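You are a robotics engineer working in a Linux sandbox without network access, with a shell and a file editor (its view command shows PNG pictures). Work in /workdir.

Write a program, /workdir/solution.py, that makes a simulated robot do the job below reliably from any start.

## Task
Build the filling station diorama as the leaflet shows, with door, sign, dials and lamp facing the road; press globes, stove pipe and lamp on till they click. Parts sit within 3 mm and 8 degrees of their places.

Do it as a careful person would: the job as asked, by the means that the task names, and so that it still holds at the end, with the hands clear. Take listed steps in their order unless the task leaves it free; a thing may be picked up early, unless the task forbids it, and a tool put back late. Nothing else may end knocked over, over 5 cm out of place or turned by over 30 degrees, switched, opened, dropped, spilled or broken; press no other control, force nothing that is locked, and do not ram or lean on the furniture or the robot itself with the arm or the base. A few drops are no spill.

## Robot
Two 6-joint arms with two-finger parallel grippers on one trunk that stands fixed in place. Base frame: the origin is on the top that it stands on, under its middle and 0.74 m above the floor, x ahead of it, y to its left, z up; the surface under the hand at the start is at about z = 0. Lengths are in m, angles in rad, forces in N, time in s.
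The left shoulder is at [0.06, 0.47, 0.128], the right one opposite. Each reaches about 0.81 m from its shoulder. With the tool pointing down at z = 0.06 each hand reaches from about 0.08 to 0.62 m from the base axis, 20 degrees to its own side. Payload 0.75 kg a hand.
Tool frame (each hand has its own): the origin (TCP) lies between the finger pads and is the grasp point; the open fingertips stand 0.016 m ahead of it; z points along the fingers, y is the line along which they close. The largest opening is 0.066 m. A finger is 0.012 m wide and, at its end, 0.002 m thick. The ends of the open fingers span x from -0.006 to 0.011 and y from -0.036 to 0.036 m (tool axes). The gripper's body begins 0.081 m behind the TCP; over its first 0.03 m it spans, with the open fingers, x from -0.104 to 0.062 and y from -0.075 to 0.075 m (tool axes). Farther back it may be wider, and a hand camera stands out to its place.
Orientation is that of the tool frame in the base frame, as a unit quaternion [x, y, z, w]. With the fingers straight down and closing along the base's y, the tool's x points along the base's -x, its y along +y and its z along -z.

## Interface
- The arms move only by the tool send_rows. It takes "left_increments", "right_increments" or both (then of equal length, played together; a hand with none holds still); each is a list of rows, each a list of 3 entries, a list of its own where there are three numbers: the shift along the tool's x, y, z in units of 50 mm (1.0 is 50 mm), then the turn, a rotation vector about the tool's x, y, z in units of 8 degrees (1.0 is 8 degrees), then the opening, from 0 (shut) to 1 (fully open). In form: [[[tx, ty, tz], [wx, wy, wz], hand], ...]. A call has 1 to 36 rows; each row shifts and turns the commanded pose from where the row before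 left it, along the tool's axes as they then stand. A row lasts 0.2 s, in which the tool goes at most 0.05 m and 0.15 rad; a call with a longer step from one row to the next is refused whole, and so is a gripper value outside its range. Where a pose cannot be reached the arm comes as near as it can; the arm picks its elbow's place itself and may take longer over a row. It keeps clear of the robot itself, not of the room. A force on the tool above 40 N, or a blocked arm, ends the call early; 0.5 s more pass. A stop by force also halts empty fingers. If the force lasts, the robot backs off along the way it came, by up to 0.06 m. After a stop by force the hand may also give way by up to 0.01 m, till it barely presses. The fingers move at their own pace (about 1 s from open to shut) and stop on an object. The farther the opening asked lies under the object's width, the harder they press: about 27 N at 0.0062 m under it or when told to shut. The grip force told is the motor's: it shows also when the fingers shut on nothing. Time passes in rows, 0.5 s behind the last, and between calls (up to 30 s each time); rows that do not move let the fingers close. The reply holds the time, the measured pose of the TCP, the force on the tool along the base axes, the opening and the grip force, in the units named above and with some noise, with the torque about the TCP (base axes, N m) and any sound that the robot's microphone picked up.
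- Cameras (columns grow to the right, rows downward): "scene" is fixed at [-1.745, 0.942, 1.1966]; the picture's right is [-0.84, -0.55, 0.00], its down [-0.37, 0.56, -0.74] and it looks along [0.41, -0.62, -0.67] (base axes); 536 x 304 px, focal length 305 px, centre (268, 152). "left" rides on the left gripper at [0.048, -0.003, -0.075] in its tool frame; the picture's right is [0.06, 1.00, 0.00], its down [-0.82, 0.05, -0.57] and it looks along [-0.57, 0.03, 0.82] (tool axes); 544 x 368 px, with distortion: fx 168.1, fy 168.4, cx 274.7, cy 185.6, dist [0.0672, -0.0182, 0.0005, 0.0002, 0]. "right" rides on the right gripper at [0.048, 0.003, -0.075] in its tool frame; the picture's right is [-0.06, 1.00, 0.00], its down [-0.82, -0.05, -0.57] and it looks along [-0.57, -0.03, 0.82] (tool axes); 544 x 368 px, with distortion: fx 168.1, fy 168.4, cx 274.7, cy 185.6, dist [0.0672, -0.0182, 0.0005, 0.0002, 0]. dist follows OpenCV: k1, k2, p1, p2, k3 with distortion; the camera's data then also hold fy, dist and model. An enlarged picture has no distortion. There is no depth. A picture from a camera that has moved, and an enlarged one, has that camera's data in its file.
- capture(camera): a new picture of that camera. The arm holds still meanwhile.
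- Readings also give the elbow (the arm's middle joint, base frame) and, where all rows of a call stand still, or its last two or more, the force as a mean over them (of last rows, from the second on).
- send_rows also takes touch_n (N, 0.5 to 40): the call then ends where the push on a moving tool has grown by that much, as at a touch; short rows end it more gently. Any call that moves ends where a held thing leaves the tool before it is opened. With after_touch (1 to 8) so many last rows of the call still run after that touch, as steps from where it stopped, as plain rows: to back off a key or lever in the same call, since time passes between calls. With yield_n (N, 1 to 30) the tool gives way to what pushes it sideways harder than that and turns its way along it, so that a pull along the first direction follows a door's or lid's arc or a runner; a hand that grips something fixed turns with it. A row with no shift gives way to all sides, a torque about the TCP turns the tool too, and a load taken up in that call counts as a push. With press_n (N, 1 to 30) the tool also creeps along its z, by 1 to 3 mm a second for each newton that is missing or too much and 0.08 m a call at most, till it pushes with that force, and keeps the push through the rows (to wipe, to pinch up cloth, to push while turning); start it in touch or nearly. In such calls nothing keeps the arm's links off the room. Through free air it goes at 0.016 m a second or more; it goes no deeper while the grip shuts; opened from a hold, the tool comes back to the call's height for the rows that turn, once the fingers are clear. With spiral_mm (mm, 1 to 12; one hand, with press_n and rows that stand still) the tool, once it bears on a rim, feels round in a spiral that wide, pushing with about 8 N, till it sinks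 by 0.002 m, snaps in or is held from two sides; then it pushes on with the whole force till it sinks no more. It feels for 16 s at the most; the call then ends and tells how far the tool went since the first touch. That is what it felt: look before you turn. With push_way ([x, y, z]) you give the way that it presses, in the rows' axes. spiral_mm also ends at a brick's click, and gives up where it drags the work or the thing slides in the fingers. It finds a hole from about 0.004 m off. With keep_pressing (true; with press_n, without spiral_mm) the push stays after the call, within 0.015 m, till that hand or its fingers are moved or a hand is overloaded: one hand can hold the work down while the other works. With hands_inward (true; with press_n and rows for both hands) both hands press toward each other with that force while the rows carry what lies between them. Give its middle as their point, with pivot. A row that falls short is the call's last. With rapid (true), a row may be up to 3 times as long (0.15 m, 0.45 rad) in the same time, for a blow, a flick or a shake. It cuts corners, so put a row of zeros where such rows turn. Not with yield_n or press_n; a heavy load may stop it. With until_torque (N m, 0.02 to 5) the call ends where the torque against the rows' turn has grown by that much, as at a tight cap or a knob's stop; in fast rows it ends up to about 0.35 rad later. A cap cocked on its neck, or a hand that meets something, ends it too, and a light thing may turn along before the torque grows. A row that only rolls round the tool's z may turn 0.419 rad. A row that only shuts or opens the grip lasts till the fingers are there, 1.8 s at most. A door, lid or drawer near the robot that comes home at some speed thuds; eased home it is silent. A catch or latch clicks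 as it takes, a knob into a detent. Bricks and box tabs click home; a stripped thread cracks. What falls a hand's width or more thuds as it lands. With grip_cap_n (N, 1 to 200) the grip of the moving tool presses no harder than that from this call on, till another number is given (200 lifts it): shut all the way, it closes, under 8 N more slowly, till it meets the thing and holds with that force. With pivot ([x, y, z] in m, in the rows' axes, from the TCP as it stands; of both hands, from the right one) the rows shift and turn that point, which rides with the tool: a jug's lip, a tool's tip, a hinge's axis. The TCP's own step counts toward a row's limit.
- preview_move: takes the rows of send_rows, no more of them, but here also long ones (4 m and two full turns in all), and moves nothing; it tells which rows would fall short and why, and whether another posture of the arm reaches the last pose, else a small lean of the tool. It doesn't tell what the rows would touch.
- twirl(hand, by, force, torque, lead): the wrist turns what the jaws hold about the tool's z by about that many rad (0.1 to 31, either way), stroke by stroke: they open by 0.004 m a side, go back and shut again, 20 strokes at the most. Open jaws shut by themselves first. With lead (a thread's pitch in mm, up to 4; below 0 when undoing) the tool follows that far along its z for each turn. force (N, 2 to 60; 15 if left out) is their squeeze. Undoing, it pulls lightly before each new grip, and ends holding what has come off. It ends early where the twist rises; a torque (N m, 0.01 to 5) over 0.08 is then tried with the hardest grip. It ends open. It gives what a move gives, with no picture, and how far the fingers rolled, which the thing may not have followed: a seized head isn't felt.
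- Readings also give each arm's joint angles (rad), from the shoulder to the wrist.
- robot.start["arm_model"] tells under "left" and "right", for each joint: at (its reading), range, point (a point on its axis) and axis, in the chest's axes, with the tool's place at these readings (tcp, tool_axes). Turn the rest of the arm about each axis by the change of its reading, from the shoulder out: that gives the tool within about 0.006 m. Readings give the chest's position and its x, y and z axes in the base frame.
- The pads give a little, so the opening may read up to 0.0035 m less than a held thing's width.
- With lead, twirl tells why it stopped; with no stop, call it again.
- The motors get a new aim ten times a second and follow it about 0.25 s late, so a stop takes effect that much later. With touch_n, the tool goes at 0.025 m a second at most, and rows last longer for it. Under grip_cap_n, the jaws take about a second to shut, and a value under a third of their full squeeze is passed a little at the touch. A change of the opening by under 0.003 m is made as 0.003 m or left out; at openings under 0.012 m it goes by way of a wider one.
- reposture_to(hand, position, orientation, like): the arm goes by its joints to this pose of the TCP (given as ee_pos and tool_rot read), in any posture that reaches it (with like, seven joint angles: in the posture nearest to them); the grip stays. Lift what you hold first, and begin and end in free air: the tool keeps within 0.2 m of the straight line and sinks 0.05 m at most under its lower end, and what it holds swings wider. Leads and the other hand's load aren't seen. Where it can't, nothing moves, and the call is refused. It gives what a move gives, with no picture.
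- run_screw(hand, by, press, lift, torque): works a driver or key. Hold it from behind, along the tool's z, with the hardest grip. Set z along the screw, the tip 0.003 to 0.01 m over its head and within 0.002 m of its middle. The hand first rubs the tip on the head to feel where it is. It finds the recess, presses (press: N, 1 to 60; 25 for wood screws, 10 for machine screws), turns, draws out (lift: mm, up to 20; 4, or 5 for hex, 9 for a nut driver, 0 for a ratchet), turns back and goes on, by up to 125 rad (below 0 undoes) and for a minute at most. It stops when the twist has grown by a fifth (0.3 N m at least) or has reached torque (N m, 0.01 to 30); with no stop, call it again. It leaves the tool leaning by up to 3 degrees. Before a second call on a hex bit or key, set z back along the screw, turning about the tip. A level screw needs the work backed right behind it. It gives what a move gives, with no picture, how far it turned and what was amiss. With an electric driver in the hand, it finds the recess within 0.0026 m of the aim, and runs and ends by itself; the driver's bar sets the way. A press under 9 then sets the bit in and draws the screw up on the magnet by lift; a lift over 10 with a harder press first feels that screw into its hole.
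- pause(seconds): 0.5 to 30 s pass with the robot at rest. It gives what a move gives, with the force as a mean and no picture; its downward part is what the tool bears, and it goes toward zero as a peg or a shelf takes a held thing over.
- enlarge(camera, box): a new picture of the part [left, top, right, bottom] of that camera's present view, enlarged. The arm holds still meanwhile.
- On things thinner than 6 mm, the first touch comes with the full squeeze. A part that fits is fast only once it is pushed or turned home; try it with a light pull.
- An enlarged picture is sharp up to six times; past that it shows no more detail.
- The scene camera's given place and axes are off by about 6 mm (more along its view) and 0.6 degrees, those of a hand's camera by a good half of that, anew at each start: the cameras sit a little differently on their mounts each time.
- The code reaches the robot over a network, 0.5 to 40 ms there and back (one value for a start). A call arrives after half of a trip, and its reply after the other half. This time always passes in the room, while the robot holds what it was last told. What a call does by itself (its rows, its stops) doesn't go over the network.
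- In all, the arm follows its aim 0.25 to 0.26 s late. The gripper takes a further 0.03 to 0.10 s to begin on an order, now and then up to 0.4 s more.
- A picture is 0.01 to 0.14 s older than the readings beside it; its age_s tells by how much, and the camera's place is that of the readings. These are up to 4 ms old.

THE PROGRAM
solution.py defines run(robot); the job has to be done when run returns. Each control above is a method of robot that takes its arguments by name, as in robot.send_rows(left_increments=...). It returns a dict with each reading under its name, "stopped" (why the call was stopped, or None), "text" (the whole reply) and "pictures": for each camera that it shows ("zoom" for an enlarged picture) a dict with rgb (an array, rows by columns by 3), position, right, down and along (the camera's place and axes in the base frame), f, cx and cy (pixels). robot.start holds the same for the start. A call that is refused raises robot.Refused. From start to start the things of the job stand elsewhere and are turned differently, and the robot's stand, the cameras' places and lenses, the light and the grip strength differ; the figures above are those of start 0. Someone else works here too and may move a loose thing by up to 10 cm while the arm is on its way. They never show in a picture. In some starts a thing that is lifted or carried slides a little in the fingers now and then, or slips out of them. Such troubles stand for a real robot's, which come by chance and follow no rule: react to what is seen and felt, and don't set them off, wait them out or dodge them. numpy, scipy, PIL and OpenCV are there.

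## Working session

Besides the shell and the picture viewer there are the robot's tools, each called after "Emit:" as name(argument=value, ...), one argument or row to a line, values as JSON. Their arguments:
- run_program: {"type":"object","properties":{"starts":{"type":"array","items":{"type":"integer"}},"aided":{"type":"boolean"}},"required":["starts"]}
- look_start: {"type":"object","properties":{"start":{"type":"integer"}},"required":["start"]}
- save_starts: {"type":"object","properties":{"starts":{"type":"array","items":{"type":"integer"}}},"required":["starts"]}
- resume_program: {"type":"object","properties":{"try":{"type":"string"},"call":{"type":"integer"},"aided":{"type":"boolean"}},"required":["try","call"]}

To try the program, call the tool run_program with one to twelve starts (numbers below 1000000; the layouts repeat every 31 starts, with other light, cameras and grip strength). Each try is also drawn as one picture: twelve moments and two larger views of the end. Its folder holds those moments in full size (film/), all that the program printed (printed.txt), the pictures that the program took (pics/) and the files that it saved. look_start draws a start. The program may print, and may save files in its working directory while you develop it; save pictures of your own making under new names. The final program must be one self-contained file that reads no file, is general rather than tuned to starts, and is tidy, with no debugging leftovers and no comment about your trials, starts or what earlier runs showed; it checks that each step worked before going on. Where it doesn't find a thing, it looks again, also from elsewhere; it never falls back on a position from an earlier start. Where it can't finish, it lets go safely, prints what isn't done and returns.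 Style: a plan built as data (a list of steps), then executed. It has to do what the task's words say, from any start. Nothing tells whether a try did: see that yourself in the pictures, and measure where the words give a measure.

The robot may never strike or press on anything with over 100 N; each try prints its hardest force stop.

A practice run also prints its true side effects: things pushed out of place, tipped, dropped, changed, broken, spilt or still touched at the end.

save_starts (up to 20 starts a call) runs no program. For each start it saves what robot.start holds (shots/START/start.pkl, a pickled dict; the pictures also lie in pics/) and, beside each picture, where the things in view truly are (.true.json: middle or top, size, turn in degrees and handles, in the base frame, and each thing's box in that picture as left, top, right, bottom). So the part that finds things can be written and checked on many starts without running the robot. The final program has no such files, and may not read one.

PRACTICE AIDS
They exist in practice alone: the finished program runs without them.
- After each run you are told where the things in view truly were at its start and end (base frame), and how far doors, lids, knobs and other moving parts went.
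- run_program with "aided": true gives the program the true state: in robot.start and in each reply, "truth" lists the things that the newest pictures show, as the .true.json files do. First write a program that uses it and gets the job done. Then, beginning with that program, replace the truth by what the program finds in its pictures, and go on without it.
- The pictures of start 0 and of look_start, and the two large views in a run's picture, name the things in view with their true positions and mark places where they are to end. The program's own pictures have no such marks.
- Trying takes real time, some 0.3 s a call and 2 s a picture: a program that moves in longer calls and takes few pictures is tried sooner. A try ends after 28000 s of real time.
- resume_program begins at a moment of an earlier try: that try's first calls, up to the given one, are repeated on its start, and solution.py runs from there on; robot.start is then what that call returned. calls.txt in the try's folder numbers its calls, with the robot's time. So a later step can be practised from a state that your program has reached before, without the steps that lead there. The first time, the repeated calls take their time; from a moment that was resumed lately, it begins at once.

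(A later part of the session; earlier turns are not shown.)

```bash
cd /workdir; cat src/00_head.py src/10_geom.py src/30_vision.py
```

```text
"""Builds the filling station diorama with two arms and their hand cameras.

Every part is modelled as a few convex solids. The models are fitted to the edges in the hand
cameras' pictures: to find the parts, to measure how the arms truly stand, and to line a held part
up with its place. Grasps and regrasps are searched for with the arms' kinematics and a model of
the gripper. The job itself is the list PLAN at the end of the file.
"""
from dataclasses import dataclass, field
from functools import lru_cache
from itertools import product

import cv2
import numpy as np
from scipy.spatial.transform import Rotation

MM = 0.001
DEG = np.pi / 180
X, Y, Z = np.eye(3)
HANDS = ("left", "right")


# ---------------------------------------------------------------- poses (4 x 4 matrices)

def frame(rot=None, pos=(0, 0, 0)):
    out = np.eye(4)
    if rot is not None:
        out[:3, :3] = rot
    out[:3, 3] = pos
    return out


def shift(x=0.0, y=0.0, z=0.0):
    return frame(pos=(x, y, z))


def spin(vector):
    return cv2.Rodrigues(np.array(vector, float))[0]


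def turn(axis, angle):
    return frame(spin(np.asarray(axis) * angle))


def rotvec(rot):
    return Rotation.from_matrix(rot[:3, :3]).as_rotvec()


def inv(pose):
    return frame(pose[:3, :3].T, -pose[:3, :3].T @ pose[:3, 3])


def apply(pose, points):
    return np.asarray(points) @ pose[:3, :3].T + pose[:3, 3]


def unit(v):
    return v / (np.linalg.norm(v, axis=-1, keepdims=True) + 1e-15)


def norm(v):
    return float(np.linalg.norm(v))


def nudge(step, about):
    """The motion that shifts the point `about` by step[:3] and turns by step[3:] around it."""
    rot = spin(step[3:])
    return frame(rot, about + step[:3] - rot @ about)


def gap(new, old, about):
    """The step for which nudge(step, about) @ old is new."""
    move = new @ inv(old)
    return np.r_[apply(move, about) - about, rotvec(move)]


def carry(offset):
    """Turns a small step about one point into the same step about a point `offset` from it."""
    out = np.eye(6)
    out[:3, 3:] = np.cross(np.eye(3), offset).T
    return out


def spread(metres, degrees):
    """Covariance of a step, from its standard deviations."""
    return np.diag(np.r_[np.ones(3) * metres, np.ones(3) * degrees * DEG] ** 2)


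# ---------------------------------------------------------------- convex solids and bodies

class Solid:
    """A convex solid spanned by a stack of rings (in mm), its edges rounded by `fillet`."""

    def __init__(self, rings, paint, fillet=0.0, crease=35.0, decal=False):
        v = np.asarray(rings, float) * MM
        nxt = np.roll(v, -1, axis=1)
        self.paint, self.fillet, self.decal = PAINTS.index(paint), fillet * MM, decal
        self.points = v.reshape(-1, 3)
        self.middle = self.points.mean(0)
        self.radius = np.linalg.norm(self.points - self.middle, axis=1).max() + 2 * self.fillet
        sides = unit(np.cross(nxt[1:] - v[:-1], v[1:] - nxt[:-1]))
        caps = unit(np.cross(v - v.mean(1, keepdims=True), nxt - v).sum(1))[[0, -1]] * [[-1], [1]]
        if caps[1] @ (v[-1].mean(0) - v[0].mean(0)) < 0:
            sides, caps = -sides, -caps
        bands = np.concatenate([np.broadcast_to(caps[0], v[:1].shape), sides,
                                np.broadcast_to(caps[1], v[:1].shape)])
        edges = [np.stack([v, nxt, bands[:-1], bands[1:]], 2).reshape(-1, 4, 3),
                 np.stack([v[:-1], v[1:], np.roll(sides, 1, axis=1), sides], 2).reshape(-1, 4, 3)]
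        self.edges = np.concatenate(edges)
        self.sharp = np.sum(self.edges[:, 2] * self.edges[:, 3], 1) < np.cos(crease * DEG)
        self.normals = np.concatenate([sides.reshape(-1, 3), caps])
        if fillet:
            bevels = unit(self.edges[self.sharp, 2] + self.edges[self.sharp, 3])
            self.normals = np.concatenate([self.normals, bevels])
        self.offsets = (self.normals @ self.points.T).max(1) + self.fillet
        if decal:
            self.edges = np.stack([v[1], nxt[1], bands[-1], bands[-1]], 1)
            self.sharp = np.ones(len(self.edges), bool)

    def depth(self, points):
        """How far points lie outside the solid (a lower bound; negative inside)."""
        return (points @ self.normals.T - self.offsets).max(-1)


class Model:
    def __init__(self, solids):
        self.solids = solids
        self.firm = [s for s in solids if not s.decal]
        self.edges = np.concatenate([s.edges for s in solids])
        self.sharp = np.concatenate([s.sharp for s in solids])
        self.fillet = np.concatenate([np.full(len(s.edges), s.fillet) for s in solids])
        self.flat = np.concatenate([np.full(len(s.edges), s.decal) for s in solids])
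        self.middles = np.array([s.middle for s in solids])
        self.radii = np.array([s.radius for s in solids])
        self.points = np.concatenate([s.points for s in self.firm])
        self.pad = np.concatenate([np.full(len(s.points), s.fillet) for s in self.firm])
        self.low = (self.points - self.pad[:, None]).min(0)
        self.high = (self.points + self.pad[:, None]).max(0)
        self.middle = (self.low + self.high) / 2
        self.radius = np.linalg.norm(self.points - self.middle, axis=1).max() + self.pad.max()


@dataclass(eq=False)
class Body:
    model: Model
    pose: np.ndarray

    @property
    def middle(self):
        return apply(self.pose, self.model.middle)


def cast(bodies, eye, rays):
    """For unit rays from one point: distance, paint, normal and body number of what each hits."""
    count = len(rays)
    dist, paint = np.full(count, np.inf), np.full(count, -1)
    normal, owner = np.zeros((count, 3)), np.full(count, -1)
    for number, body in enumerate(bodies):
        rot, model = body.pose[:3, :3], body.model
        start, ways = (eye - body.pose[:3, 3]) @ rot, rays @ rot
        towards = model.middle - start
        if towards @ towards > model.radius ** 2 and \
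                (ways @ towards).max(initial=0) ** 2 < towards @ towards - model.radius ** 2:
            continue
        towards = model.middles - start
        beyond = np.sum(towards ** 2, 1) - model.radii ** 2
        near = towards @ ways.T > np.where(beyond > 0, np.sqrt(np.abs(beyond)), -np.inf)[:, None]
        for k in np.flatnonzero(near.any(1)):
            solid, which = model.solids[k], np.flatnonzero(near[k])
            slope = ways[which] @ solid.normals.T + 1e-14
            reach = (solid.offsets - solid.normals @ start) / slope
            entry = np.where(slope < 0, reach, -np.inf)
            face = entry.argmax(1)
            first = entry[np.arange(len(which)), face]
            hit = (first > 0) & (first < np.where(slope > 0, reach, np.inf).min(1)) & (first < dist[which])
            which = which[hit]
            dist[which], paint[which], owner[which] = first[hit], solid.paint, number
            normal[which] = solid.normals[face[hit]] @ rot.T
    return dist, paint, normal, owner


def clearance(bodies, points, horizon=0.03):
    """For each point the distance to the nearest body, capped at `horizon`."""
    out = np.full(len(points), horizon)
    centre = points.mean(0)
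    extent = np.sqrt(np.sum((points - centre) ** 2, 1).max())
    for body in bodies:
        if norm(body.middle - centre) > extent + body.model.radius + horizon:
            continue
        local = (points - body.pose[:3, 3]) @ body.pose[:3, :3]
        close = np.flatnonzero(np.all((local > body.model.low - horizon) & (local < body.model.high + horizon), 1))
        if len(close):
            for solid in body.model.firm:
                out[close] = np.minimum(out[close], solid.depth(local[close]))
    return out


def box(x, y, z, paint, fillet=0.0):
    """A box between the given bounds (mm); a single number stands for plus and minus that."""
    (x0, x1), (y0, y1), (z0, z1) = (np.sort(np.ones(2) * b if np.ndim(b) else [-b, b]) + [fillet, -fillet]
                                    for b in (x, y, z))
    ring = [(x0, y0), (x1, y0), (x1, y1), (x0, y1)]
    return Solid([[(*p, h) for p in ring] for h in (z0, z1)], paint, fillet)


def lathe(profile, paint, at=(0, 0, 0), sides=24, rot=np.eye(3), crease=35.0):
    """A solid of revolution from (radius, height) pairs; with four sides a square prism."""
    angle = (np.arange(sides) + 0.5) * 2 * np.pi / sides
    scale = np.sqrt(2) if sides == 4 else 1.0
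    rings = [np.c_[scale * r * np.cos(angle), scale * r * np.sin(angle), np.full(sides, h)] for r, h in profile]
    return Solid(np.array(rings) @ rot.T + at, paint, crease=crease)


def rod(a, b, radius, paint):
    way = np.subtract(b, a)
    rot = Rotation.align_vectors([way], [Z])[0].as_matrix()
    return lathe([(radius, 0), (radius, norm(way))], paint, a, 12, rot, 100)


def decal(face, level, outline, paint, layer=1):
    """A painted patch on a face ("+z", "-y" ...) at that level; outline: two spans, or a polygon."""
    if len(outline) == 2:
        (a0, a1), (b0, b1) = (b if np.ndim(b) else (-b, b) for b in outline)
        outline = [(a0, b0), (a1, b0), (a1, b1), (a0, b1)]
    axis, lift = "xyz".index(face[1]), (0.01 if face[0] == "+" else -0.01) * layer
    return Solid([np.insert(np.array(outline, float), axis, h, axis=1) for h in (level, level + lift)],
                 paint, decal=True)


def disc(a, b, radius):
    angle = np.arange(24) * np.pi / 12
    return np.c_[a + radius * np.cos(angle), b + radius * np.sin(angle)]


# ---------------------------------------------------------------- pictures and edge fitting

def tone(rgb):
    return np.log(np.asarray(rgb, np.float32) + 14.0)


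class View:
    """One picture as a pinhole camera sees it; `pose` is the camera's place in the room."""

    def __init__(self, picture):
        rgb = picture["rgb"]
        self.size = np.array(rgb.shape[1::-1])
        self.f = float(picture["f"])
        self.centre = np.array([picture["cx"], picture["cy"]]) - 0.5
        if "dist" in picture:
            given = np.array([[self.f, 0, self.centre[0]], [0, picture["fy"], self.centre[1]], [0, 0, 1]])
            plain = np.array([[self.f, 0, self.centre[0]], [0, self.f, self.centre[1]], [0, 0, 1]])
            maps = cv2.initUndistortRectifyMap(given, np.array(picture["dist"], float), None, plain,
                                               tuple(int(n) for n in self.size), cv2.CV_32FC1)
            rgb = cv2.remap(rgb, *maps, cv2.INTER_CUBIC, borderMode=cv2.BORDER_REPLICATE)
        self.rgb = rgb
        self.soft = cv2.GaussianBlur(rgb.astype(np.float32), (0, 0), 0.7)
        self.margin = 12 if "dist" in picture else 3
        axes = np.stack([picture[k] for k in ("right", "down", "along")], 1)
        self.pose = frame(Rotation.from_matrix(axes).as_matrix(), picture["position"])
        self.gain = np.ones(3, np.float32)
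        self.hand = []

    @property
    def eye(self):
        return self.pose[:3, 3]

    def project(self, points):
        local = (points - self.eye) @ self.pose[:3, :3]
        depth = np.maximum(local[..., 2:], 1e-4)
        return self.centre + self.f * local[..., :2] / depth, depth[..., 0]

    def rays(self, pixels):
        return unit(np.c_[(pixels - self.centre) / self.f, np.ones(len(pixels))]) @ self.pose[:3, :3].T

    def inside(self, pixels, margin=0):
        edge = self.margin + margin
        return np.all((pixels > edge) & (pixels < self.size - 1 - edge), -1)

    def colours(self, pixels):
        grid = np.asarray(pixels, np.float32).reshape(len(pixels), -1, 2)
        got = [cv2.remap(self.soft, grid[k:k + 30000], None, cv2.INTER_LINEAR, borderMode=cv2.BORDER_REPLICATE)
               for k in range(0, len(grid), 30000)]
        return np.concatenate(got).reshape(*pixels.shape[:-1], 3) * self.gain

    def grid(self, step):
        u, v = np.meshgrid(*(np.arange(self.margin, n - self.margin, step, dtype=float) for n in self.size))
        return np.c_[u.ravel(), v.ravel()]

    def balance(self, bodies):
        """Sets exposure and white balance by the large level surfaces in view."""
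        pixels = self.grid(14)
        _, paint, normal, _ = cast(bodies + self.hand, self.eye, self.rays(pixels))
        use = np.isin(paint, GROUND_PAINTS) & (normal[:, 2] > 0.9)
        if use.sum() > 15:
            ratio = np.log(PAINT_RGB[paint[use]] / (self.colours(pixels[use]) + 1))
            level = ratio.mean(1, keepdims=True)
            self.gain *= np.exp(np.median(level) + np.median(ratio - level, 0)).astype(np.float32)


def likeness(tones, paint):
    """How well colours (as tones) suit the paints, from 0 to 1; paint -1 suits everything fairly."""
    diff = tones - PAINT_TONE[paint]
    level = diff.mean(-1)
    hue = diff - level[..., None]
    axis = PAINT_HUE[paint]
    along = np.sum(hue * axis, -1)
    across = np.sum(hue * hue, -1) - along ** 2
    dark, bright, fade, stray = np.moveaxis(PAINT_RANGE[paint], -1, 0)
    over = np.maximum(np.maximum(level - bright, -dark - level), 0)
    value = np.exp(-0.5 * (across / stray ** 2 + (along / fade) ** 2 + (over / 0.22) ** 2))
    return np.where(paint < 0, 0.6, value)


@dataclass
class Outline:
    """Points on a body's visible edges, with the picture's normal and the paint on either side."""
    points: np.ndarray
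    normals: np.ndarray
    paints: np.ndarray
    weights: np.ndarray
    edge: np.ndarray
    part: np.ndarray


def outline(view, body, others, spacing):
    model, rot = body.model, body.pose[:3, :3]
    to_camera = inv(view.pose) @ body.pose
    sight = apply(inv(body.pose), view.eye) - model.edges[:, 0]
    facing = np.einsum("eij,ej->ei", model.edges[:, 2:], sight) > model.fillet[:, None]
    rim = facing[:, 0] ^ facing[:, 1]
    edge = np.flatnonzero(rim | (facing[:, 0] & model.sharp))
    a, b = apply(to_camera, model.edges[edge, 0]), apply(to_camera, model.edges[edge, 1])
    low, high = -view.centre / view.f, (view.size - view.centre) / view.f
    walls = np.array([[1, 0, -low[0]], [-1, 0, high[0]], [0, 1, -low[1]], [0, -1, high[1]], [0, 0, 1]])
    at_a, at_b = (p @ walls.T - [0, 0, 0, 0, 0.02] for p in (a, b))
    cut = at_a / (at_a - at_b + 1e-15)
    t0, t1 = np.where(at_a < 0, cut, 0).max(1), np.where(at_b < 0, cut, 1).min(1)
    keep = (t1 > t0) & ~np.any((at_a < 0) & (at_b < 0), 1)
    edge, t0, t1, a, b = edge[keep], t0[keep], t1[keep], a[keep], b[keep]
    a, b = a + t0[:, None] * (b - a), a + t1[:, None] * (b - a)
    along = view.f * (b[:, :2] / b[:, 2:] - a[:, :2] / a[:, 2:])
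    length = np.linalg.norm(along, axis=1)
    count = np.floor(np.minimum(length / spacing, 3 * np.sqrt(length / spacing)) + (edge * 0.618) % 1).astype(int)
    k = np.repeat(np.arange(len(edge)), count)
    s = (np.arange(len(k)) - np.repeat(np.cumsum(count) - count, count) + 0.5) / count[k]
    s = s * a[k, 2] / (s * a[k, 2] + (1 - s) * b[k, 2])
    part, edge = t0[k] + s * (t1 - t0)[k], edge[k]
    first, last, side, other = np.moveaxis(model.edges[edge], 1, 0)
    outward = unit(np.cross(last - first, sight[edge]))
    outward *= np.sign(np.sum(outward * (side + other), 1, keepdims=True))
    outward = np.where(rim[edge, None], outward, unit(side + other))
    points = first + part[:, None] * (last - first) + model.fillet[edge, None] * outward
    normals = unit(along[k, ::-1] * [1, -1])
    world = apply(body.pose, points)
    pixels, depth = view.project(world)
    aside = (1.2 + 0.12 * model.fillet[edge] * view.f / depth)[:, None] * normals
    probes = np.concatenate([pixels - aside, pixels + aside, pixels])
    dist, paint, normal, owner = (x.reshape(3, len(k), *x.shape[1:])
                                  for x in cast([body] + others + view.hand, view.eye, view.rays(probes)))
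    reach = np.linalg.norm(world - view.eye, axis=1)
    hidden = (dist[2] < reach - 0.5 * MM - 2 * model.fillet[edge]) | np.any(owner[:2] > len(others), 0)
    alike = paint[0] == paint[1]
    seam = alike & (np.sum(normal[0] * normal[1], 1) > 0.85) & (np.abs(dist[0] - dist[1]) < 4 * MM)
    keep = ~hidden & ~seam & np.any(owner[:2] == 0, 0) & view.inside(pixels)
    weights = np.where(alike, 0.4, 1.0) * np.where(rim[edge] | model.flat[edge], 1.0, 0.6)
    weights *= PAINT_TRUST[paint[:2]].min(0)
    keep &= weights > 0
    return Outline(points[keep], normals[keep], paint[:2].T[keep], weights[keep], edge[keep], part[keep])


def probe(view, pixels, line, reach):
    """Looks along each normal for edges between the expected paints: their offsets and merits."""
    steps = np.arange(-reach - 5, reach + 6)
    tangents = line.normals[:, ::-1] * [1, -1]
    spots = pixels[:, None] + steps[:, None] * line.normals[:, None]
    colours = sum(view.colours(spots + d * tangents[:, None]) for d in (-1.3, 0.0, 1.3)) / 3
    tones = tone(colours)
    root = np.power(colours + 6, 0.8)
    slope = np.linalg.norm(root[:, 2:] - root[:, :-2], axis=2)
    left, mid, right = slope[:, 3:-5], slope[:, 4:-4], slope[:, 5:-3]
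    offsets = steps[5:-5] + np.clip(0.5 * (left - right) / np.minimum(left + right - 2 * mid, -1e-6), -0.5, 0.5)
    near = (tones[:, 2:-8] + tones[:, 3:-7]) / 2, (tones[:, 7:-3] + tones[:, 8:-2]) / 2
    far = tones[:, :-10], tones[:, 10:]
    suits = [np.maximum(likeness(near[k], line.paints[:, k:k + 1]), 0.6 * likeness(far[k], line.paints[:, k:k + 1]))
             for k in (0, 1)]
    contrast = np.sum((near[1] - near[0]) ** 2, 2)
    merit = (mid >= left) & (mid > right) & view.inside(spots[:, 5:-5])
    merit = merit * mid ** 2 / (mid ** 2 + 2.2 ** 2) * contrast / (contrast + 0.07 ** 2)
    merit *= (0.12 + 0.88 * suits[0]) * (0.12 + 0.88 * suits[1])
    best = np.argsort(-merit, axis=1)[:, :4]
    return np.take_along_axis(offsets, best, 1), np.take_along_axis(merit, best, 1)


@dataclass
class Fit:
    move: np.ndarray
    cov: np.ndarray
    support: float
    count: int


def fit(views, bodies, others, about, cov, origin=np.eye(4), spacing=7.0, loosest=25.0):
    """Finds the rigid motion of `bodies` that lays their edges on those in the views.

    The motion is expected near `origin`, with covariance `cov` about the point `about`.
    `others` only hide things and give the background. `support` tells how much of the outline
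    was found in the end."""
    prior, move, doubt = np.linalg.inv(cov), np.eye(4), cov
    posterior, support, count = cov, 0.0, 0
    for stage in range(5):
        moved = [Body(b.model, move @ b.pose) for b in bodies]
        pivot = apply(move, about)
        rows = []
        for view, body in product(views, moved):
            line = outline(view, body, [b for b in moved if b is not body] + others, spacing)
            if not len(line.points):
                continue
            world = apply(body.pose, line.points)
            pixels, depth = view.project(world)
            pull = np.c_[line.normals * view.f, -np.sum(line.normals * (pixels - view.centre), 1)]
            pull = (pull / depth[:, None]) @ view.pose[:3, :3].T
            jac = np.c_[pull, np.cross(world - pivot, pull)]
            floor = np.hypot(0.6, 0.12 * MM * view.f / depth)
            loose = np.minimum(np.sqrt(np.sum((jac @ doubt) * jac, 1)), loosest)
            reach = int(np.percentile(loose, 85) * 2.5 + 4)
            rows.append((jac, *probe(view, pixels, line, reach), line.weights, floor, loose))
        if not rows:
            return Fit(move, cov, 0.0, 0)
        jac, offsets, merit, weights, floor, loose = (np.concatenate(x) for x in zip(*rows))
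        away = gap(move, origin, apply(origin, about))
        step = np.zeros(6)
        if stage == 0:
            step, loose = vote(jac, offsets, merit, weights, floor, away, cov)
        for share in (1.0, 0.7, 0.5, 0.3, 0.15, 0.0) if stage < 3 else (0.3, 0.0, 0.0):
            sigma = np.hypot(floor, share * loose)[:, None]
            miss = offsets - (jac @ step)[:, None]
            belief = merit * np.exp(-0.5 * (miss / (1.4 * sigma)) ** 2)
            belief /= belief.sum(1, keepdims=True) + 0.12
            trust = belief.sum(1) * weights / (4 * sigma[:, 0] ** 2)
            aim = np.sum(belief * offsets, 1) / (belief.sum(1) + 1e-9)
            posterior = np.linalg.inv(prior + (jac.T * trust) @ jac)
            step = posterior @ (jac.T @ (trust * aim) - prior @ away)
        found = np.max(merit * np.exp(-0.5 * (miss / (2 * sigma)) ** 2), 1)
        support, count = float(found @ weights / weights.sum()), len(weights)
        move = nudge(step, pivot) @ move
        doubt = 9 * posterior + 0.1 * np.outer(step, step)
        if stage and np.percentile(np.abs(jac @ step) / floor, 90) < 0.4:
            break
    return Fit(move, posterior, support, count)


def vote(jac, offsets, merit, weights, floor, away, cov):
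    """Random search for the step that most edge points agree on, and how loosely it is known."""
    rng = np.random.default_rng(0)
    some = rng.permutation(len(jac))[:260]
    root, prior = np.linalg.cholesky(cov), np.linalg.inv(cov)
    loose = np.sqrt(np.sum((jac @ cov) * jac, 1))
    steps, scale = np.array([np.zeros(6), -away]), 1.0
    for scale in (1.2, 0.5, 0.22, 0.1):
        tries = np.concatenate([steps, np.repeat(steps, 480 // len(steps), 0)
                                + scale * rng.normal(size=(480 // len(steps) * len(steps), 6)) @ root.T])
        sigma = np.hypot(floor, 0.3 * scale * loose)[some, None]
        miss = (offsets[some] - (tries @ jac[some].T)[..., None]).astype(np.float32)
        agree = np.max(merit[some] / (1 + (miss / sigma) ** 2), 2) @ weights[some] / weights[some].sum()
        agree -= 0.004 * np.sum(((tries + away) @ prior) * (tries + away), 1)
        steps = tries[np.argsort(-agree)[:12]]
    return steps[0], 0.12 * loose
```

```bash
cd /workdir; cat exlib.py show.py; cat solution.py | tail -60
```

```text
import numpy as np, json, pickle, cv2
from scipy.spatial.transform import Rotation as Ro
np.set_printoptions(precision=4,suppress=True,linewidth=200)
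DOWN=np.diag([-1.,1,-1])
def rz(a): return Ro.from_euler('z',a,degrees=True).as_matrix()
def ry(a): return Ro.from_euler('y',a,degrees=True).as_matrix()
def rx(a): return Ro.from_euler('x',a,degrees=True).as_matrix()
SH={'left':np.array([.06,.47,.128]),'right':np.array([.06,-.47,.128])}
def ik(h,p,R):
    w=np.array(p)-0.2*R[:,2]-SH[h]
    a=np.arctan2(w[1],w[0]); r=np.hypot(w[0],w[1]); d=np.hypot(r,w[2])
    L1=np.hypot(.05955,.3);L2=.3;b=np.arctan2(.05955,.3)
    c=(d*d-L1*L1-L2*L2)/(2*L1*L2)
    if c>np.cos(0.1) or c<-0.99: return None
    e=np.arccos(c)
    q2=np.arctan2(r,w[2])-np.arctan2(L2*np.sin(e),L1+L2*np.cos(e))-b; q4=e+b
    M=(rz(np.degrees(a))@ry(np.degrees(q2+q4))).T@R
    q5=np.arctan2(M[1,2],M[0,2]);q6=np.arccos(np.clip(M[2,2],-1,1));q7=np.arctan2(M[2,1],-M[2,0])
    q=np.array([a,q2,q4,q5,q6,q7])
    if q2>1.22 or q6>2.19 or abs(q7)>3.05 or abs(q5)>3.05: return None
    return q
def tool(az,tilt,roll=0):
    "fingers lean by tilt toward azimuth az; roll 0: camera on the side away from az"
    return rz(az)@ry(-tilt)@DOWN@rz(roll)
class B:
    def __init__(s,robot):
        s.r=robot; s.o=robot.start
        s.cmd={h:s.pose(h) for h in('left','right')}
        s.g={'left':1,'right':1}; s.log=[]
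    def pose(s,h): return np.array(s.o[h+'_ee_pos']),Ro.from_quat(s.o[h+'_tool_rot']).as_matrix()
    def go(s,h,p,R,g=None,step=0.03,quiet=False,**kw):
        p0,R0=s.cmd[h]; p=np.array(p,float)
        if g is not None: s.g[h]=g
        rv=Ro.from_matrix(R0.T@R).as_rotvec()
        n=int(max(1,np.ceil(np.linalg.norm(p-p0)/step),np.ceil(np.linalg.norm(rv)/0.12)))
        rows=[];Rk=R0
        for k in range(n):
            rows.append([list(Rk.T@(p-p0)/n/0.05),list(rv/n/np.radians(8)),s.g[h]])
            Rk=Rk@Ro.from_rotvec(rv/n).as_matrix()
        for i in range(0,n,36):
            s.o=s.r.send_rows(**{h+'_increments':rows[i:i+36]},**kw)
        s.cmd[h]=(p,R)
        q,Q=s.pose(h)
        if not quiet: print(h,'cmd',p,'err',np.round((q-p)*1000,1),np.round(Ro.from_matrix(Q@R.T).as_rotvec(degrees=True),2),s.o['stopped'],s.o[h+'_wrist_force'])
        if np.linalg.norm(q-p)>0.02 or s.o['stopped']:
            print(s.o['text']); s.cmd[h]=(q,Q)
    def rec(s,o,h,tag):
        pic=list(o['pictures'].values())[0]
        s.log.append(dict(tag=tag,h=h,pic=pic,truth=o.get('truth'),o={k:v for k,v in s.o.items() if k not in('pictures','truth','text')}))
        return pic
    def cap(s,h,tag=''): return s.rec(s.r.capture(camera=h),h,tag)
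    def zoom(s,h,u,v,k,tag=''):
        w=544/k/2; hh=368/k/2
        u=np.clip(u,w,544-w); v=np.clip(v,hh,368-hh)
        return s.rec(s.r.enlarge(camera=h,box=[int(u-w),int(v-hh),int(u+w),int(v+hh)]),h,tag)
    def save(s,n='log.pkl'): pickle.dump(s.log,open(n,'wb'))
    def view(s,h,T,R,d,k,tag='',x=0.025,wide=True,dofix=None):
        p=np.array(T)-R@[x,0,d]
        if ik(h,p,R) is None: print('no ik',tag); return
        s.go(h,p,R)
        pic=s.cap(h,tag)
        u,v=proj(pic,T)[0]
        for kk in np.atleast_1d(k): s.zoom(h,u,v,kk,tag)
def proj(pic,P):
    P=np.atleast_2d(P)-pic['position']
    c=np.stack([P@pic['right'],P@pic['down'],P@pic['along']],1)
    K=np.array([[pic['f'],0,pic['cx']],[0,pic.get('fy',pic['f']),pic['cy']],[0,0,1]])
    return cv2.projectPoints(c,np.zeros(3),np.zeros(3),K,np.array(pic.get('dist',[0.]*5),float))[0][:,0]
def fk(h,q):
    d=np.degrees(q)
    R=rz(d[0])@ry(d[1]); p=SH[h]+R@[.05955,0,.3]
    R=R@ry(d[2]); p=p+R@[0,0,.3]
    R=R@rz(d[3])@ry(d[4])@rz(d[5])
    return p+R@[0,0,.2],R
import pickle,sys,cv2,numpy as np
def sheet(ims,labels,out,cols,scale):
    o=[]
    for im,l in zip(ims,labels):
        im=cv2.resize(im,None,fx=scale,fy=scale,interpolation=cv2.INTER_CUBIC if scale>1 else cv2.INTER_AREA)
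        cv2.putText(im,str(l),(3,14),0,0.5,(0,255,255),1); o.append(im)
    h=max(i.shape[0] for i in o); w=max(i.shape[1] for i in o)
    M=np.zeros(((len(o)+cols-1)//cols*h,cols*w,3),np.uint8)
    for k,i in enumerate(o): M[k//cols*h:k//cols*h+i.shape[0],k%cols*w:k%cols*w+i.shape[1]]=i
    cv2.imwrite(out,M)
if __name__=='__main__':
    L=pickle.load(open(sys.argv[1],'rb')); idx=eval(sys.argv[2])
    sheet([np.ascontiguousarray(L[i]['pic']['rgb'][::-1,::-1,::-1]) for i in idx],[f"{i} {L[i]['tag']}" for i in idx],'v/a.png',int(sys.argv[3]),float(sys.argv[4]))
        b.go(h,[o[0][0],o[0][1],max(o[0][2],0.17)],o[1],quiet=True)
        try: b.o=robot.reposture_to(hand=h,position=list(p+[0,0,0.06]),orientation=list(Ro.from_matrix(R).as_quat()),like=[q[0]*(-1 if h=='left' else 1),q[1],0,q[2],q[3]*(-1 if h=='left' else 1),q[4],q[5]*(-1 if h=='left' else 1)])
        except robot.Refused as e: print('refused',tag,e); return
        b.cmd[h]=(p+[0,0,0.06],R)
        b.view(h,T,R,d,k,tag)
    s17=abs(T['shop counter']['centre'][0]-0.248)<0.002
    s1=abs(T['shop counter']['centre'][0]-0.2)<0.002
    b.go('left',[0.25,0.35,0.25],DOWN)
    if s17:
        for h,y in(('left',0.55),('right',-0.55)):
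            b.go(h,[0.4,y,0.2],DOWN)
            for g in(1,0.6,0.3,0.08):
                b.go(h,*b.cmd[h],g=g,quiet=True); b.o=robot.pause(seconds=0.7); b.cap(h,'fing'); b.zoom(h,274,165,2.8,'fing')
            b.go(h,*b.cmd[h],g=1)
        L='right'
        V(L,[0.518,-0.368,0.013],10,0,[2.6],'lamp',zmin=0.09)
        V(L,[0.518,-0.368,0.013],0,45,[2.6],'lamp',zmin=0.09)
        V(L,[0.518,-0.368,0.013],70,45,[3],'lamp',zmin=0.09)
        V(L,[0.518,-0.368,0.013],-40,45,[3],'lamp',zmin=0.09)
        V(L,[0.218,-0.409,0.008],20,0,[3.5],'pipe',zmin=0.09)
        V(L,[0.307,-0.242,0.04],-38,25,[2.6],'yellow',roll=0)
        V(L,[0.307,-0.242,0.04],142,25,[2.6],'yellow',roll=180)
        V(L,[0.222,-0.204,0.04],27,10,[2.6],'red',roll=180)
        V(L,[0.344,-0.354,0.025],20,10,[3.5],'drum',zmin=0.1)
        b.go(L,[0.3,-0.3,0.25],DOWN)
        L='left'
        V(L,[0.345,0.216,0.047],-90,0,[2],'front',roll=180,zmin=0.14)
        V(L,[0.405,0.336,0.047],-20,0,[2],'side',roll=170,zmin=0.14)
        V(L,[0.477,0.25,0.047],-20,0,[1.5],'back',roll=170,zmin=0.14)
        b.go('left',[0.3,0.2,0.25],b.cmd['left'][1])
        b.go('right',[0.3,-0.1,0.27],tool(90,70))
        b.go('right',[0.3,-0.02,0.24],tool(90,70))
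        for roll in(0,90):
            R=tool(-45,0,roll-45)
            b.o=robot.reposture_to(hand='left',position=[0.3,0.13,0.17],orientation=list(Ro.from_matrix(R).as_quat())); b.cmd['left']=(np.array([0.3,0.13,0.17]),R)
            b.cap('right','grip'); b.zoom('right',272,110,1.7,'grip')
    elif s1:
        L='right'
        V(L,[0.181,-0.257,0.009],60,0,[2.6],'red',zmin=0.09)
        V(L,[0.181,-0.257,0.009],31,20,[2.6],'red',zmin=0.09)
        V(L,[0.181,-0.257,0.009],31,0,[2.6],'red',zmin=0.09,roll=170)
        V(L,[0.276,-0.438,0.011],90,25,[3.5],'drum',zmin=0.09)
        V(L,[0.276,-0.438,0.011],-80,25,[3.5],'drum',zmin=0.09)
        V(L,[0.254,-0.338,0.017],81,25,[3.5],'pipe',zmin=0.09)
        V(L,[0.254,-0.338,0.017],-70,20,[3.5],'pipe',zmin=0.09)
        V(L,[0.254,-0.338,0.017],0,5,[3.5],'pipe',zmin=0.09)
        V(L,[0.391,-0.403,0.014],0,45,[2.6],'lamp',zmin=0.09)
        V(L,[0.391,-0.403,0.014],90,30,[2.6],'lamp',zmin=0.09)
        V(L,[0.391,-0.403,0.014],-80,30,[2.6],'lamp',zmin=0.09)
        V(L,[0.261,-0.178,0.04],11,10,[2.6],'yellow',roll=170)
    else:
        L='left'
        c=T['shop counter']['centre']
        V(L,c,-83,20,[3],'counter',zmin=0.1)
        V(L,c,60,20,[3],'counter',zmin=0.1)
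        V(L,c,-30,0,[3],'counter',zmin=0.1,roll=120)
        L='right'
        V(L,[0.2,-0.073,0.04],69,45,[3],'red')
        V(L,[0.176,-0.115,0.04],120,45,[3],'yellow')
    b.save()
```

```bash
cd /workdir; python show.py runs/007_start17/log.pkl "[1,5,7,40,3,31]" 2 1.6; cp v/a.png v/a1.png; python show.py runs/007_start17/log.pkl "[0,30,33,35,37,38]" 2 1.6; cp v/a.png v/a2.png
```

```text
(no output)
```

View /workdir/v/a1.png

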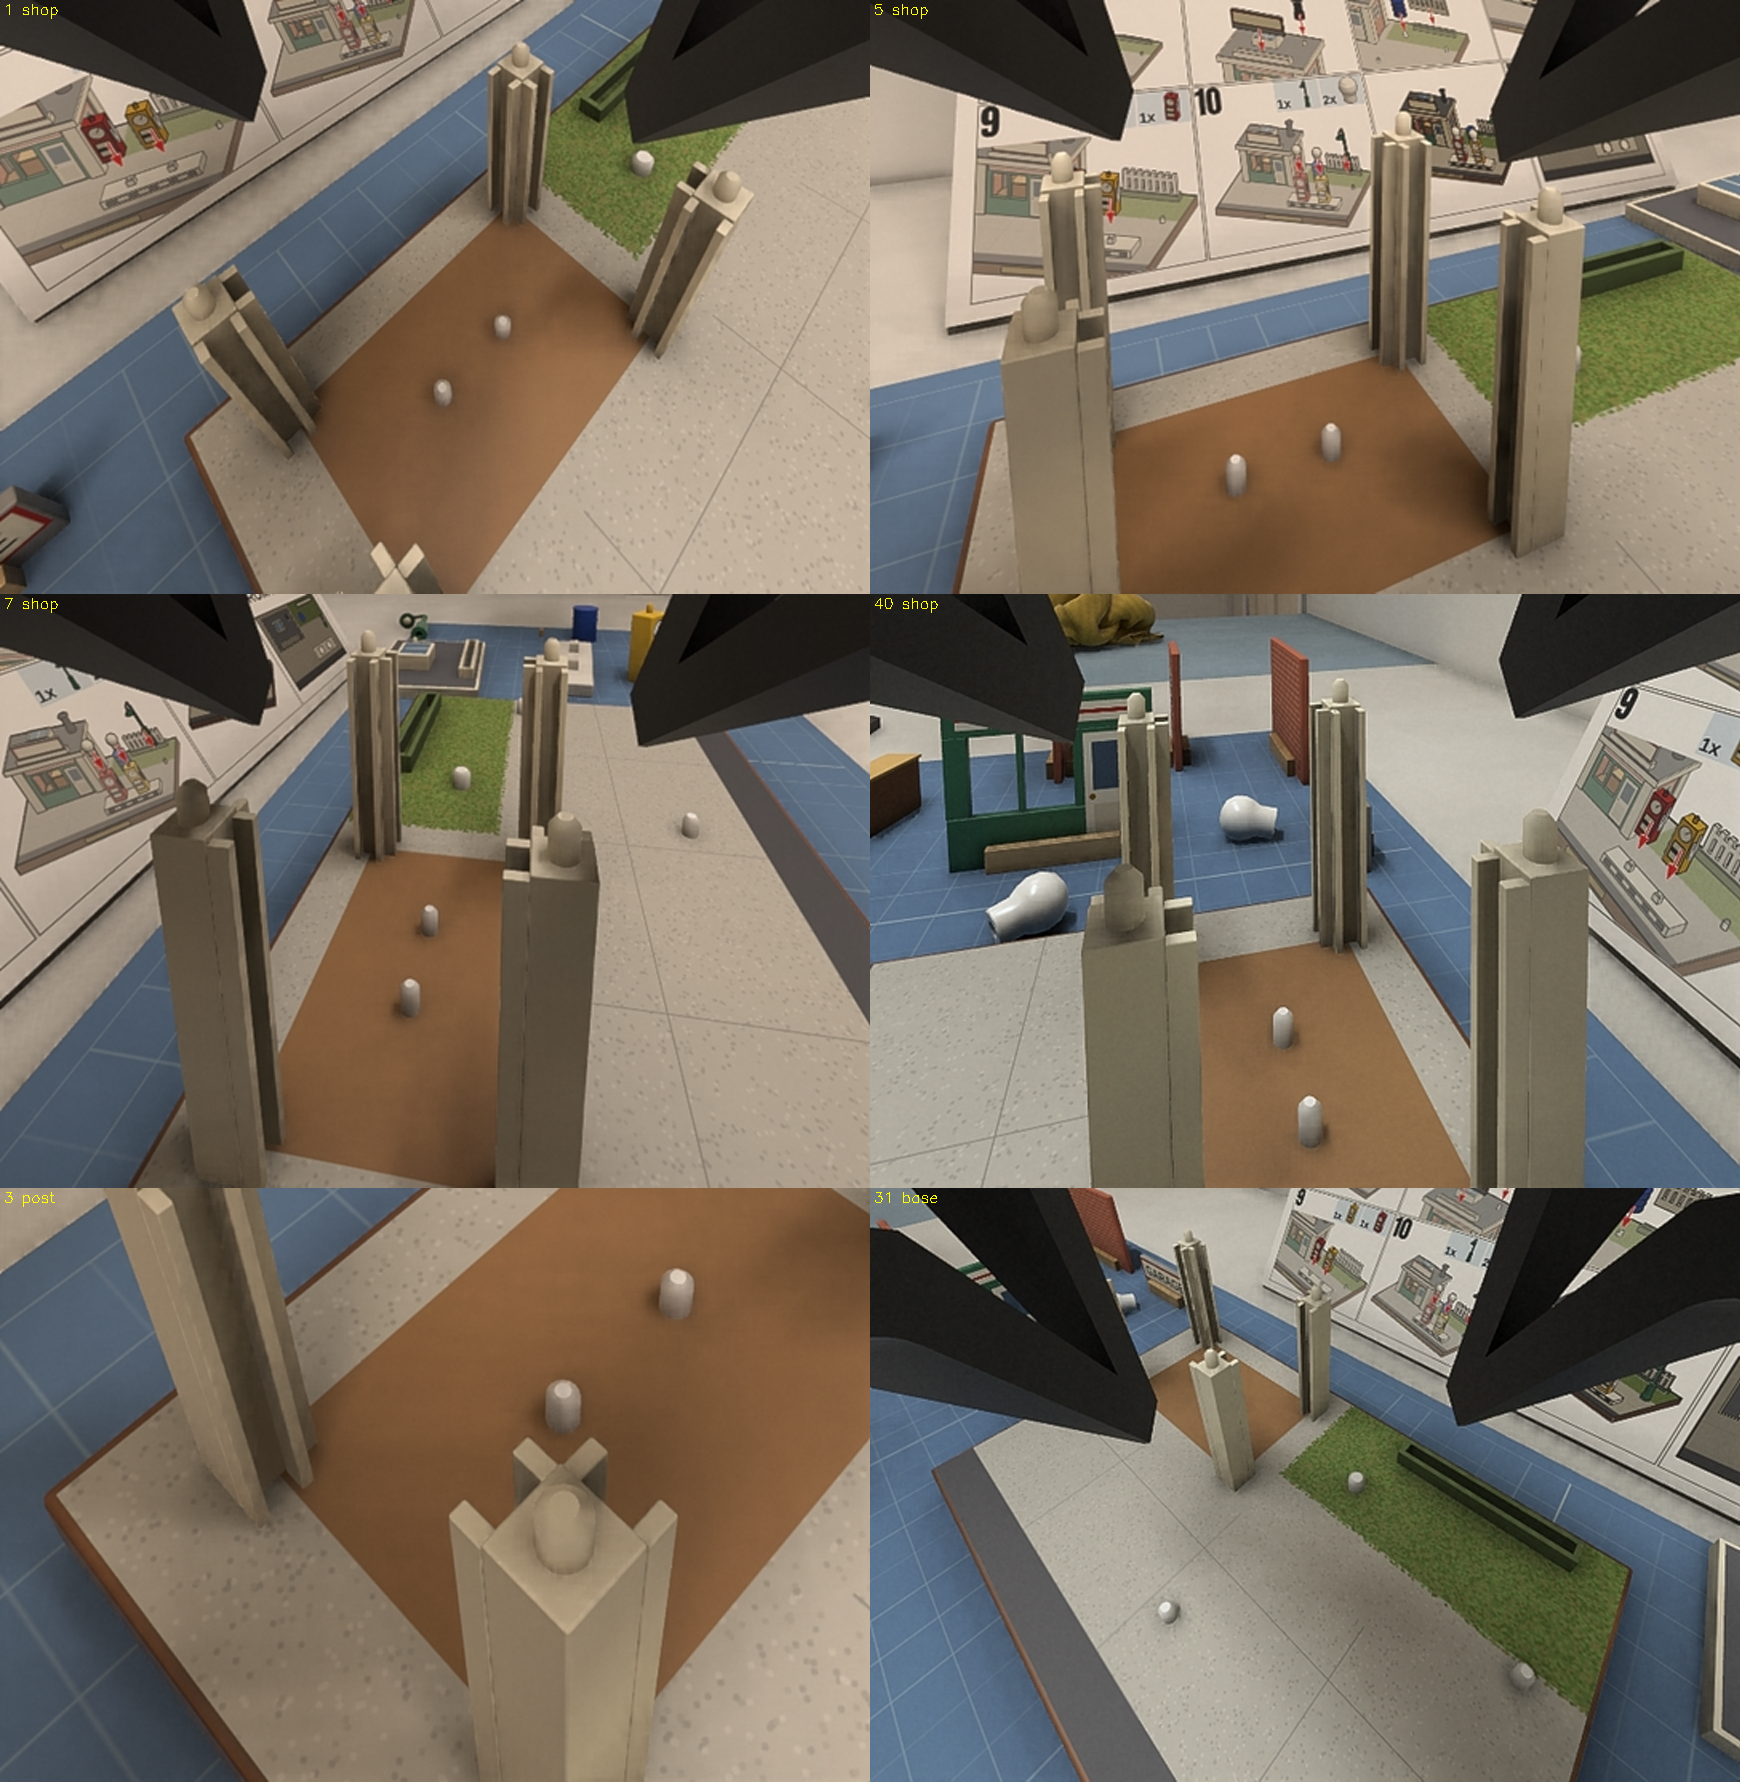

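View /workdir/v/a2.png

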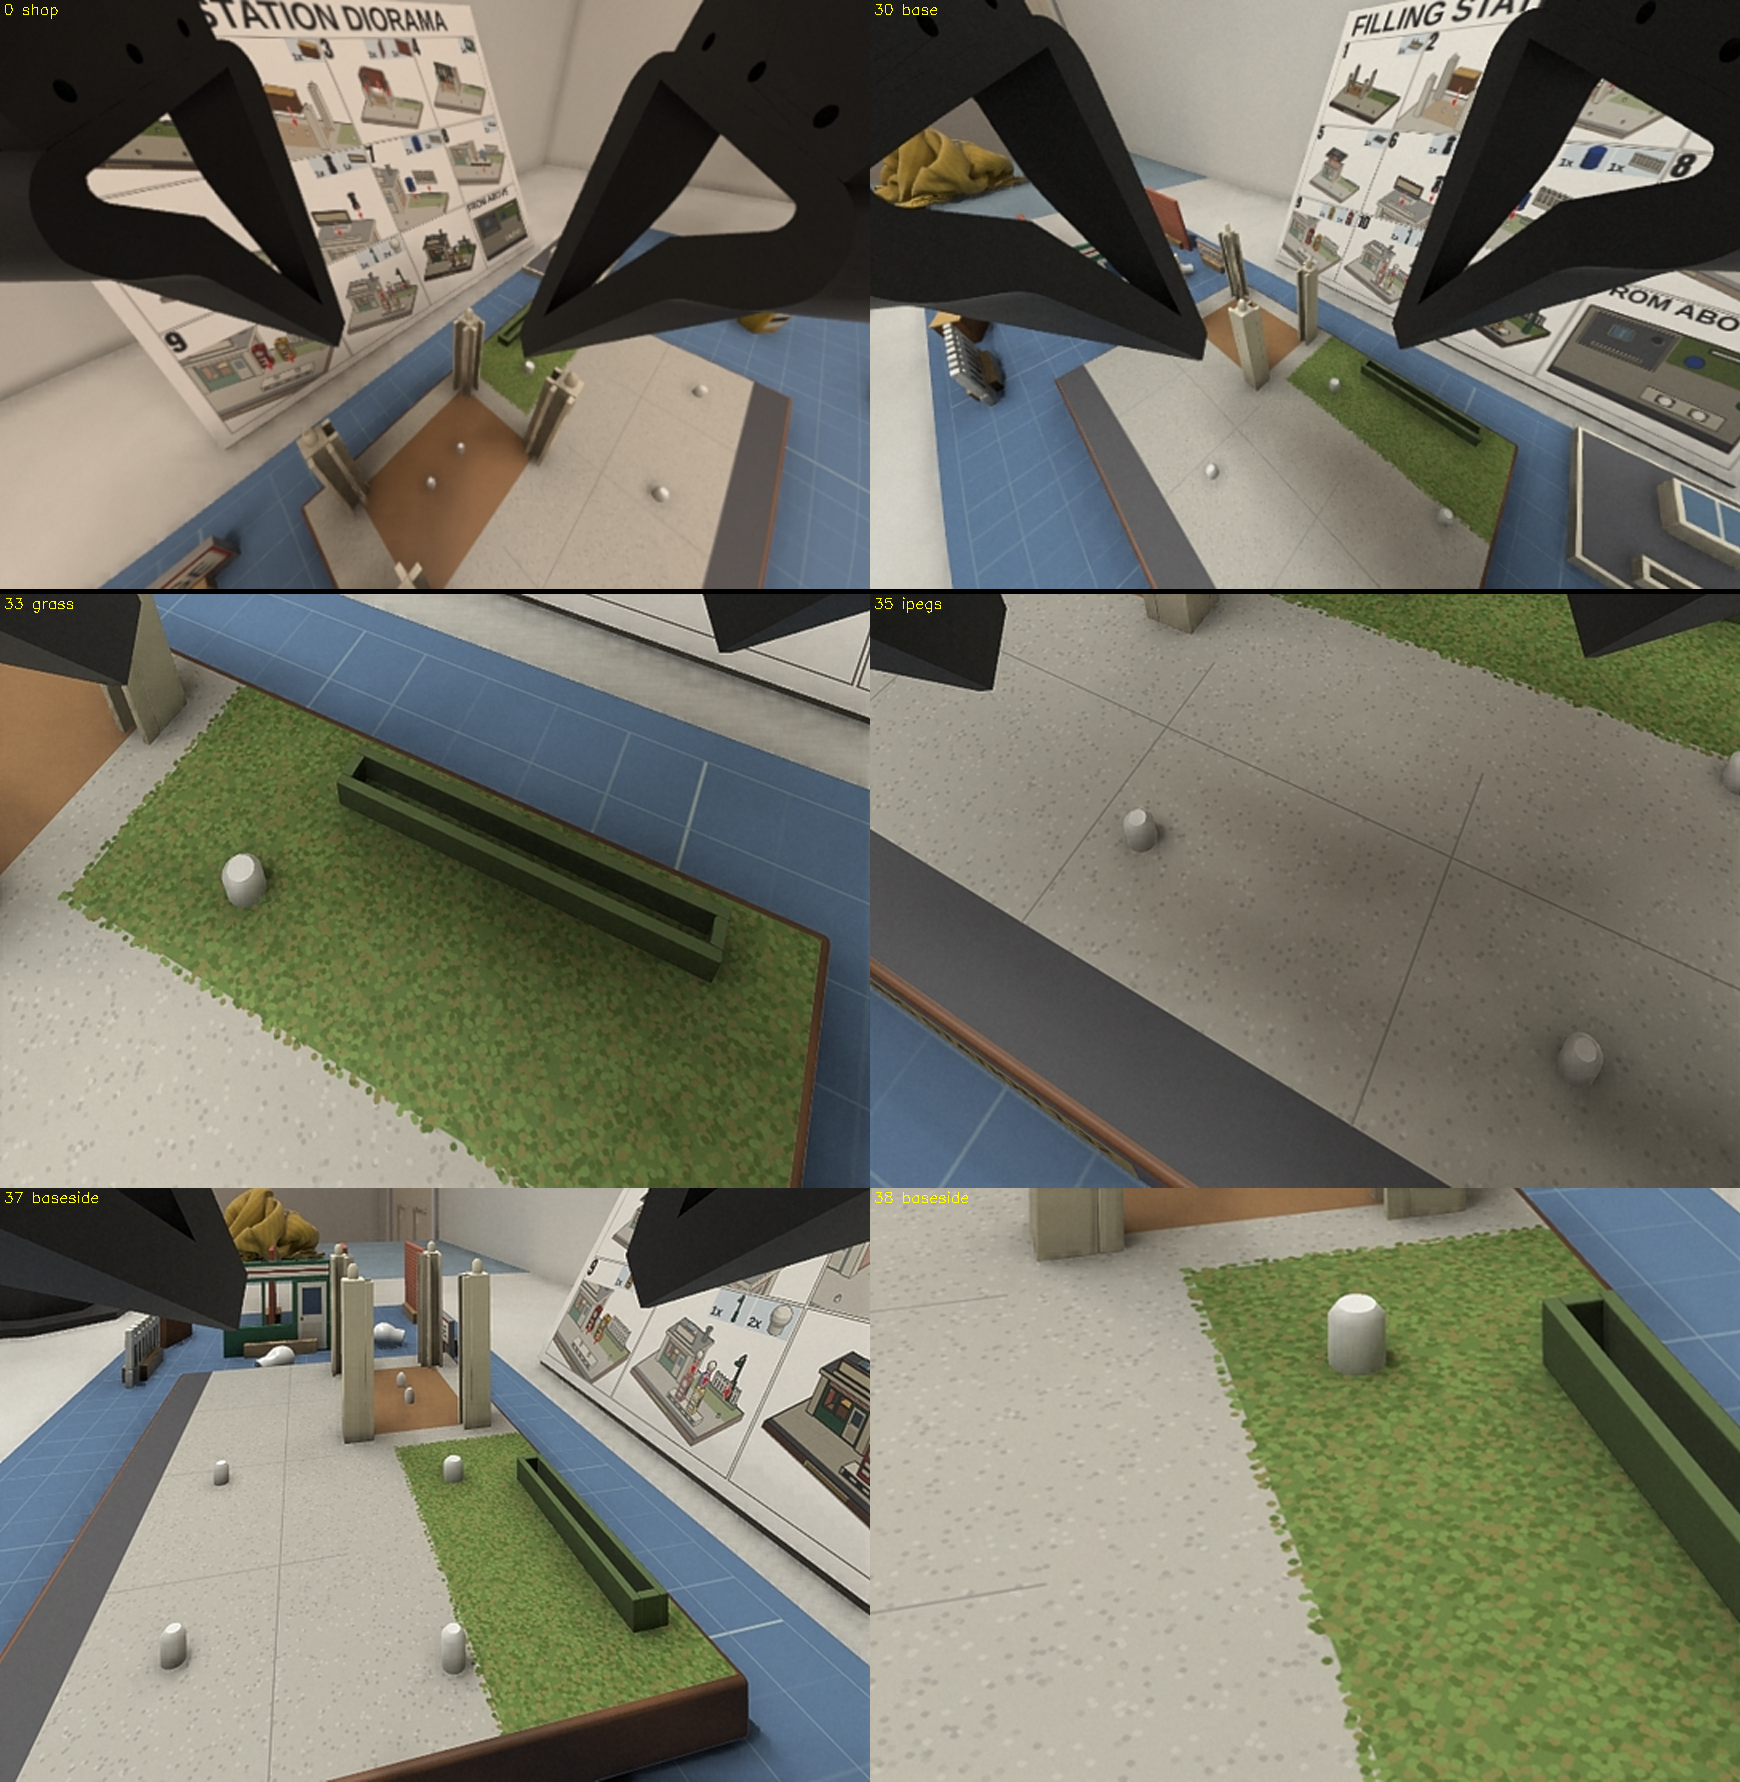

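```bash
cd /workdir; python show.py runs/007_start17/log.pkl "[9,11,13,15,17,19,21,23,25,27,29,42]" 3 1.15; cp v/a.png v/a1.png; python show.py runs/007_start17/log.pkl "[44,46,48,50,52,54,56,58,60,62]" 3 1.15; cp v/a.png v/a2.png; python show.py runs/009_start17/log.pkl "[17,19,21,23,25,27,29,31,33,35,37,39]" 3 1.15; cp v/a.png v/a3.png
```

```text
(no output)
```

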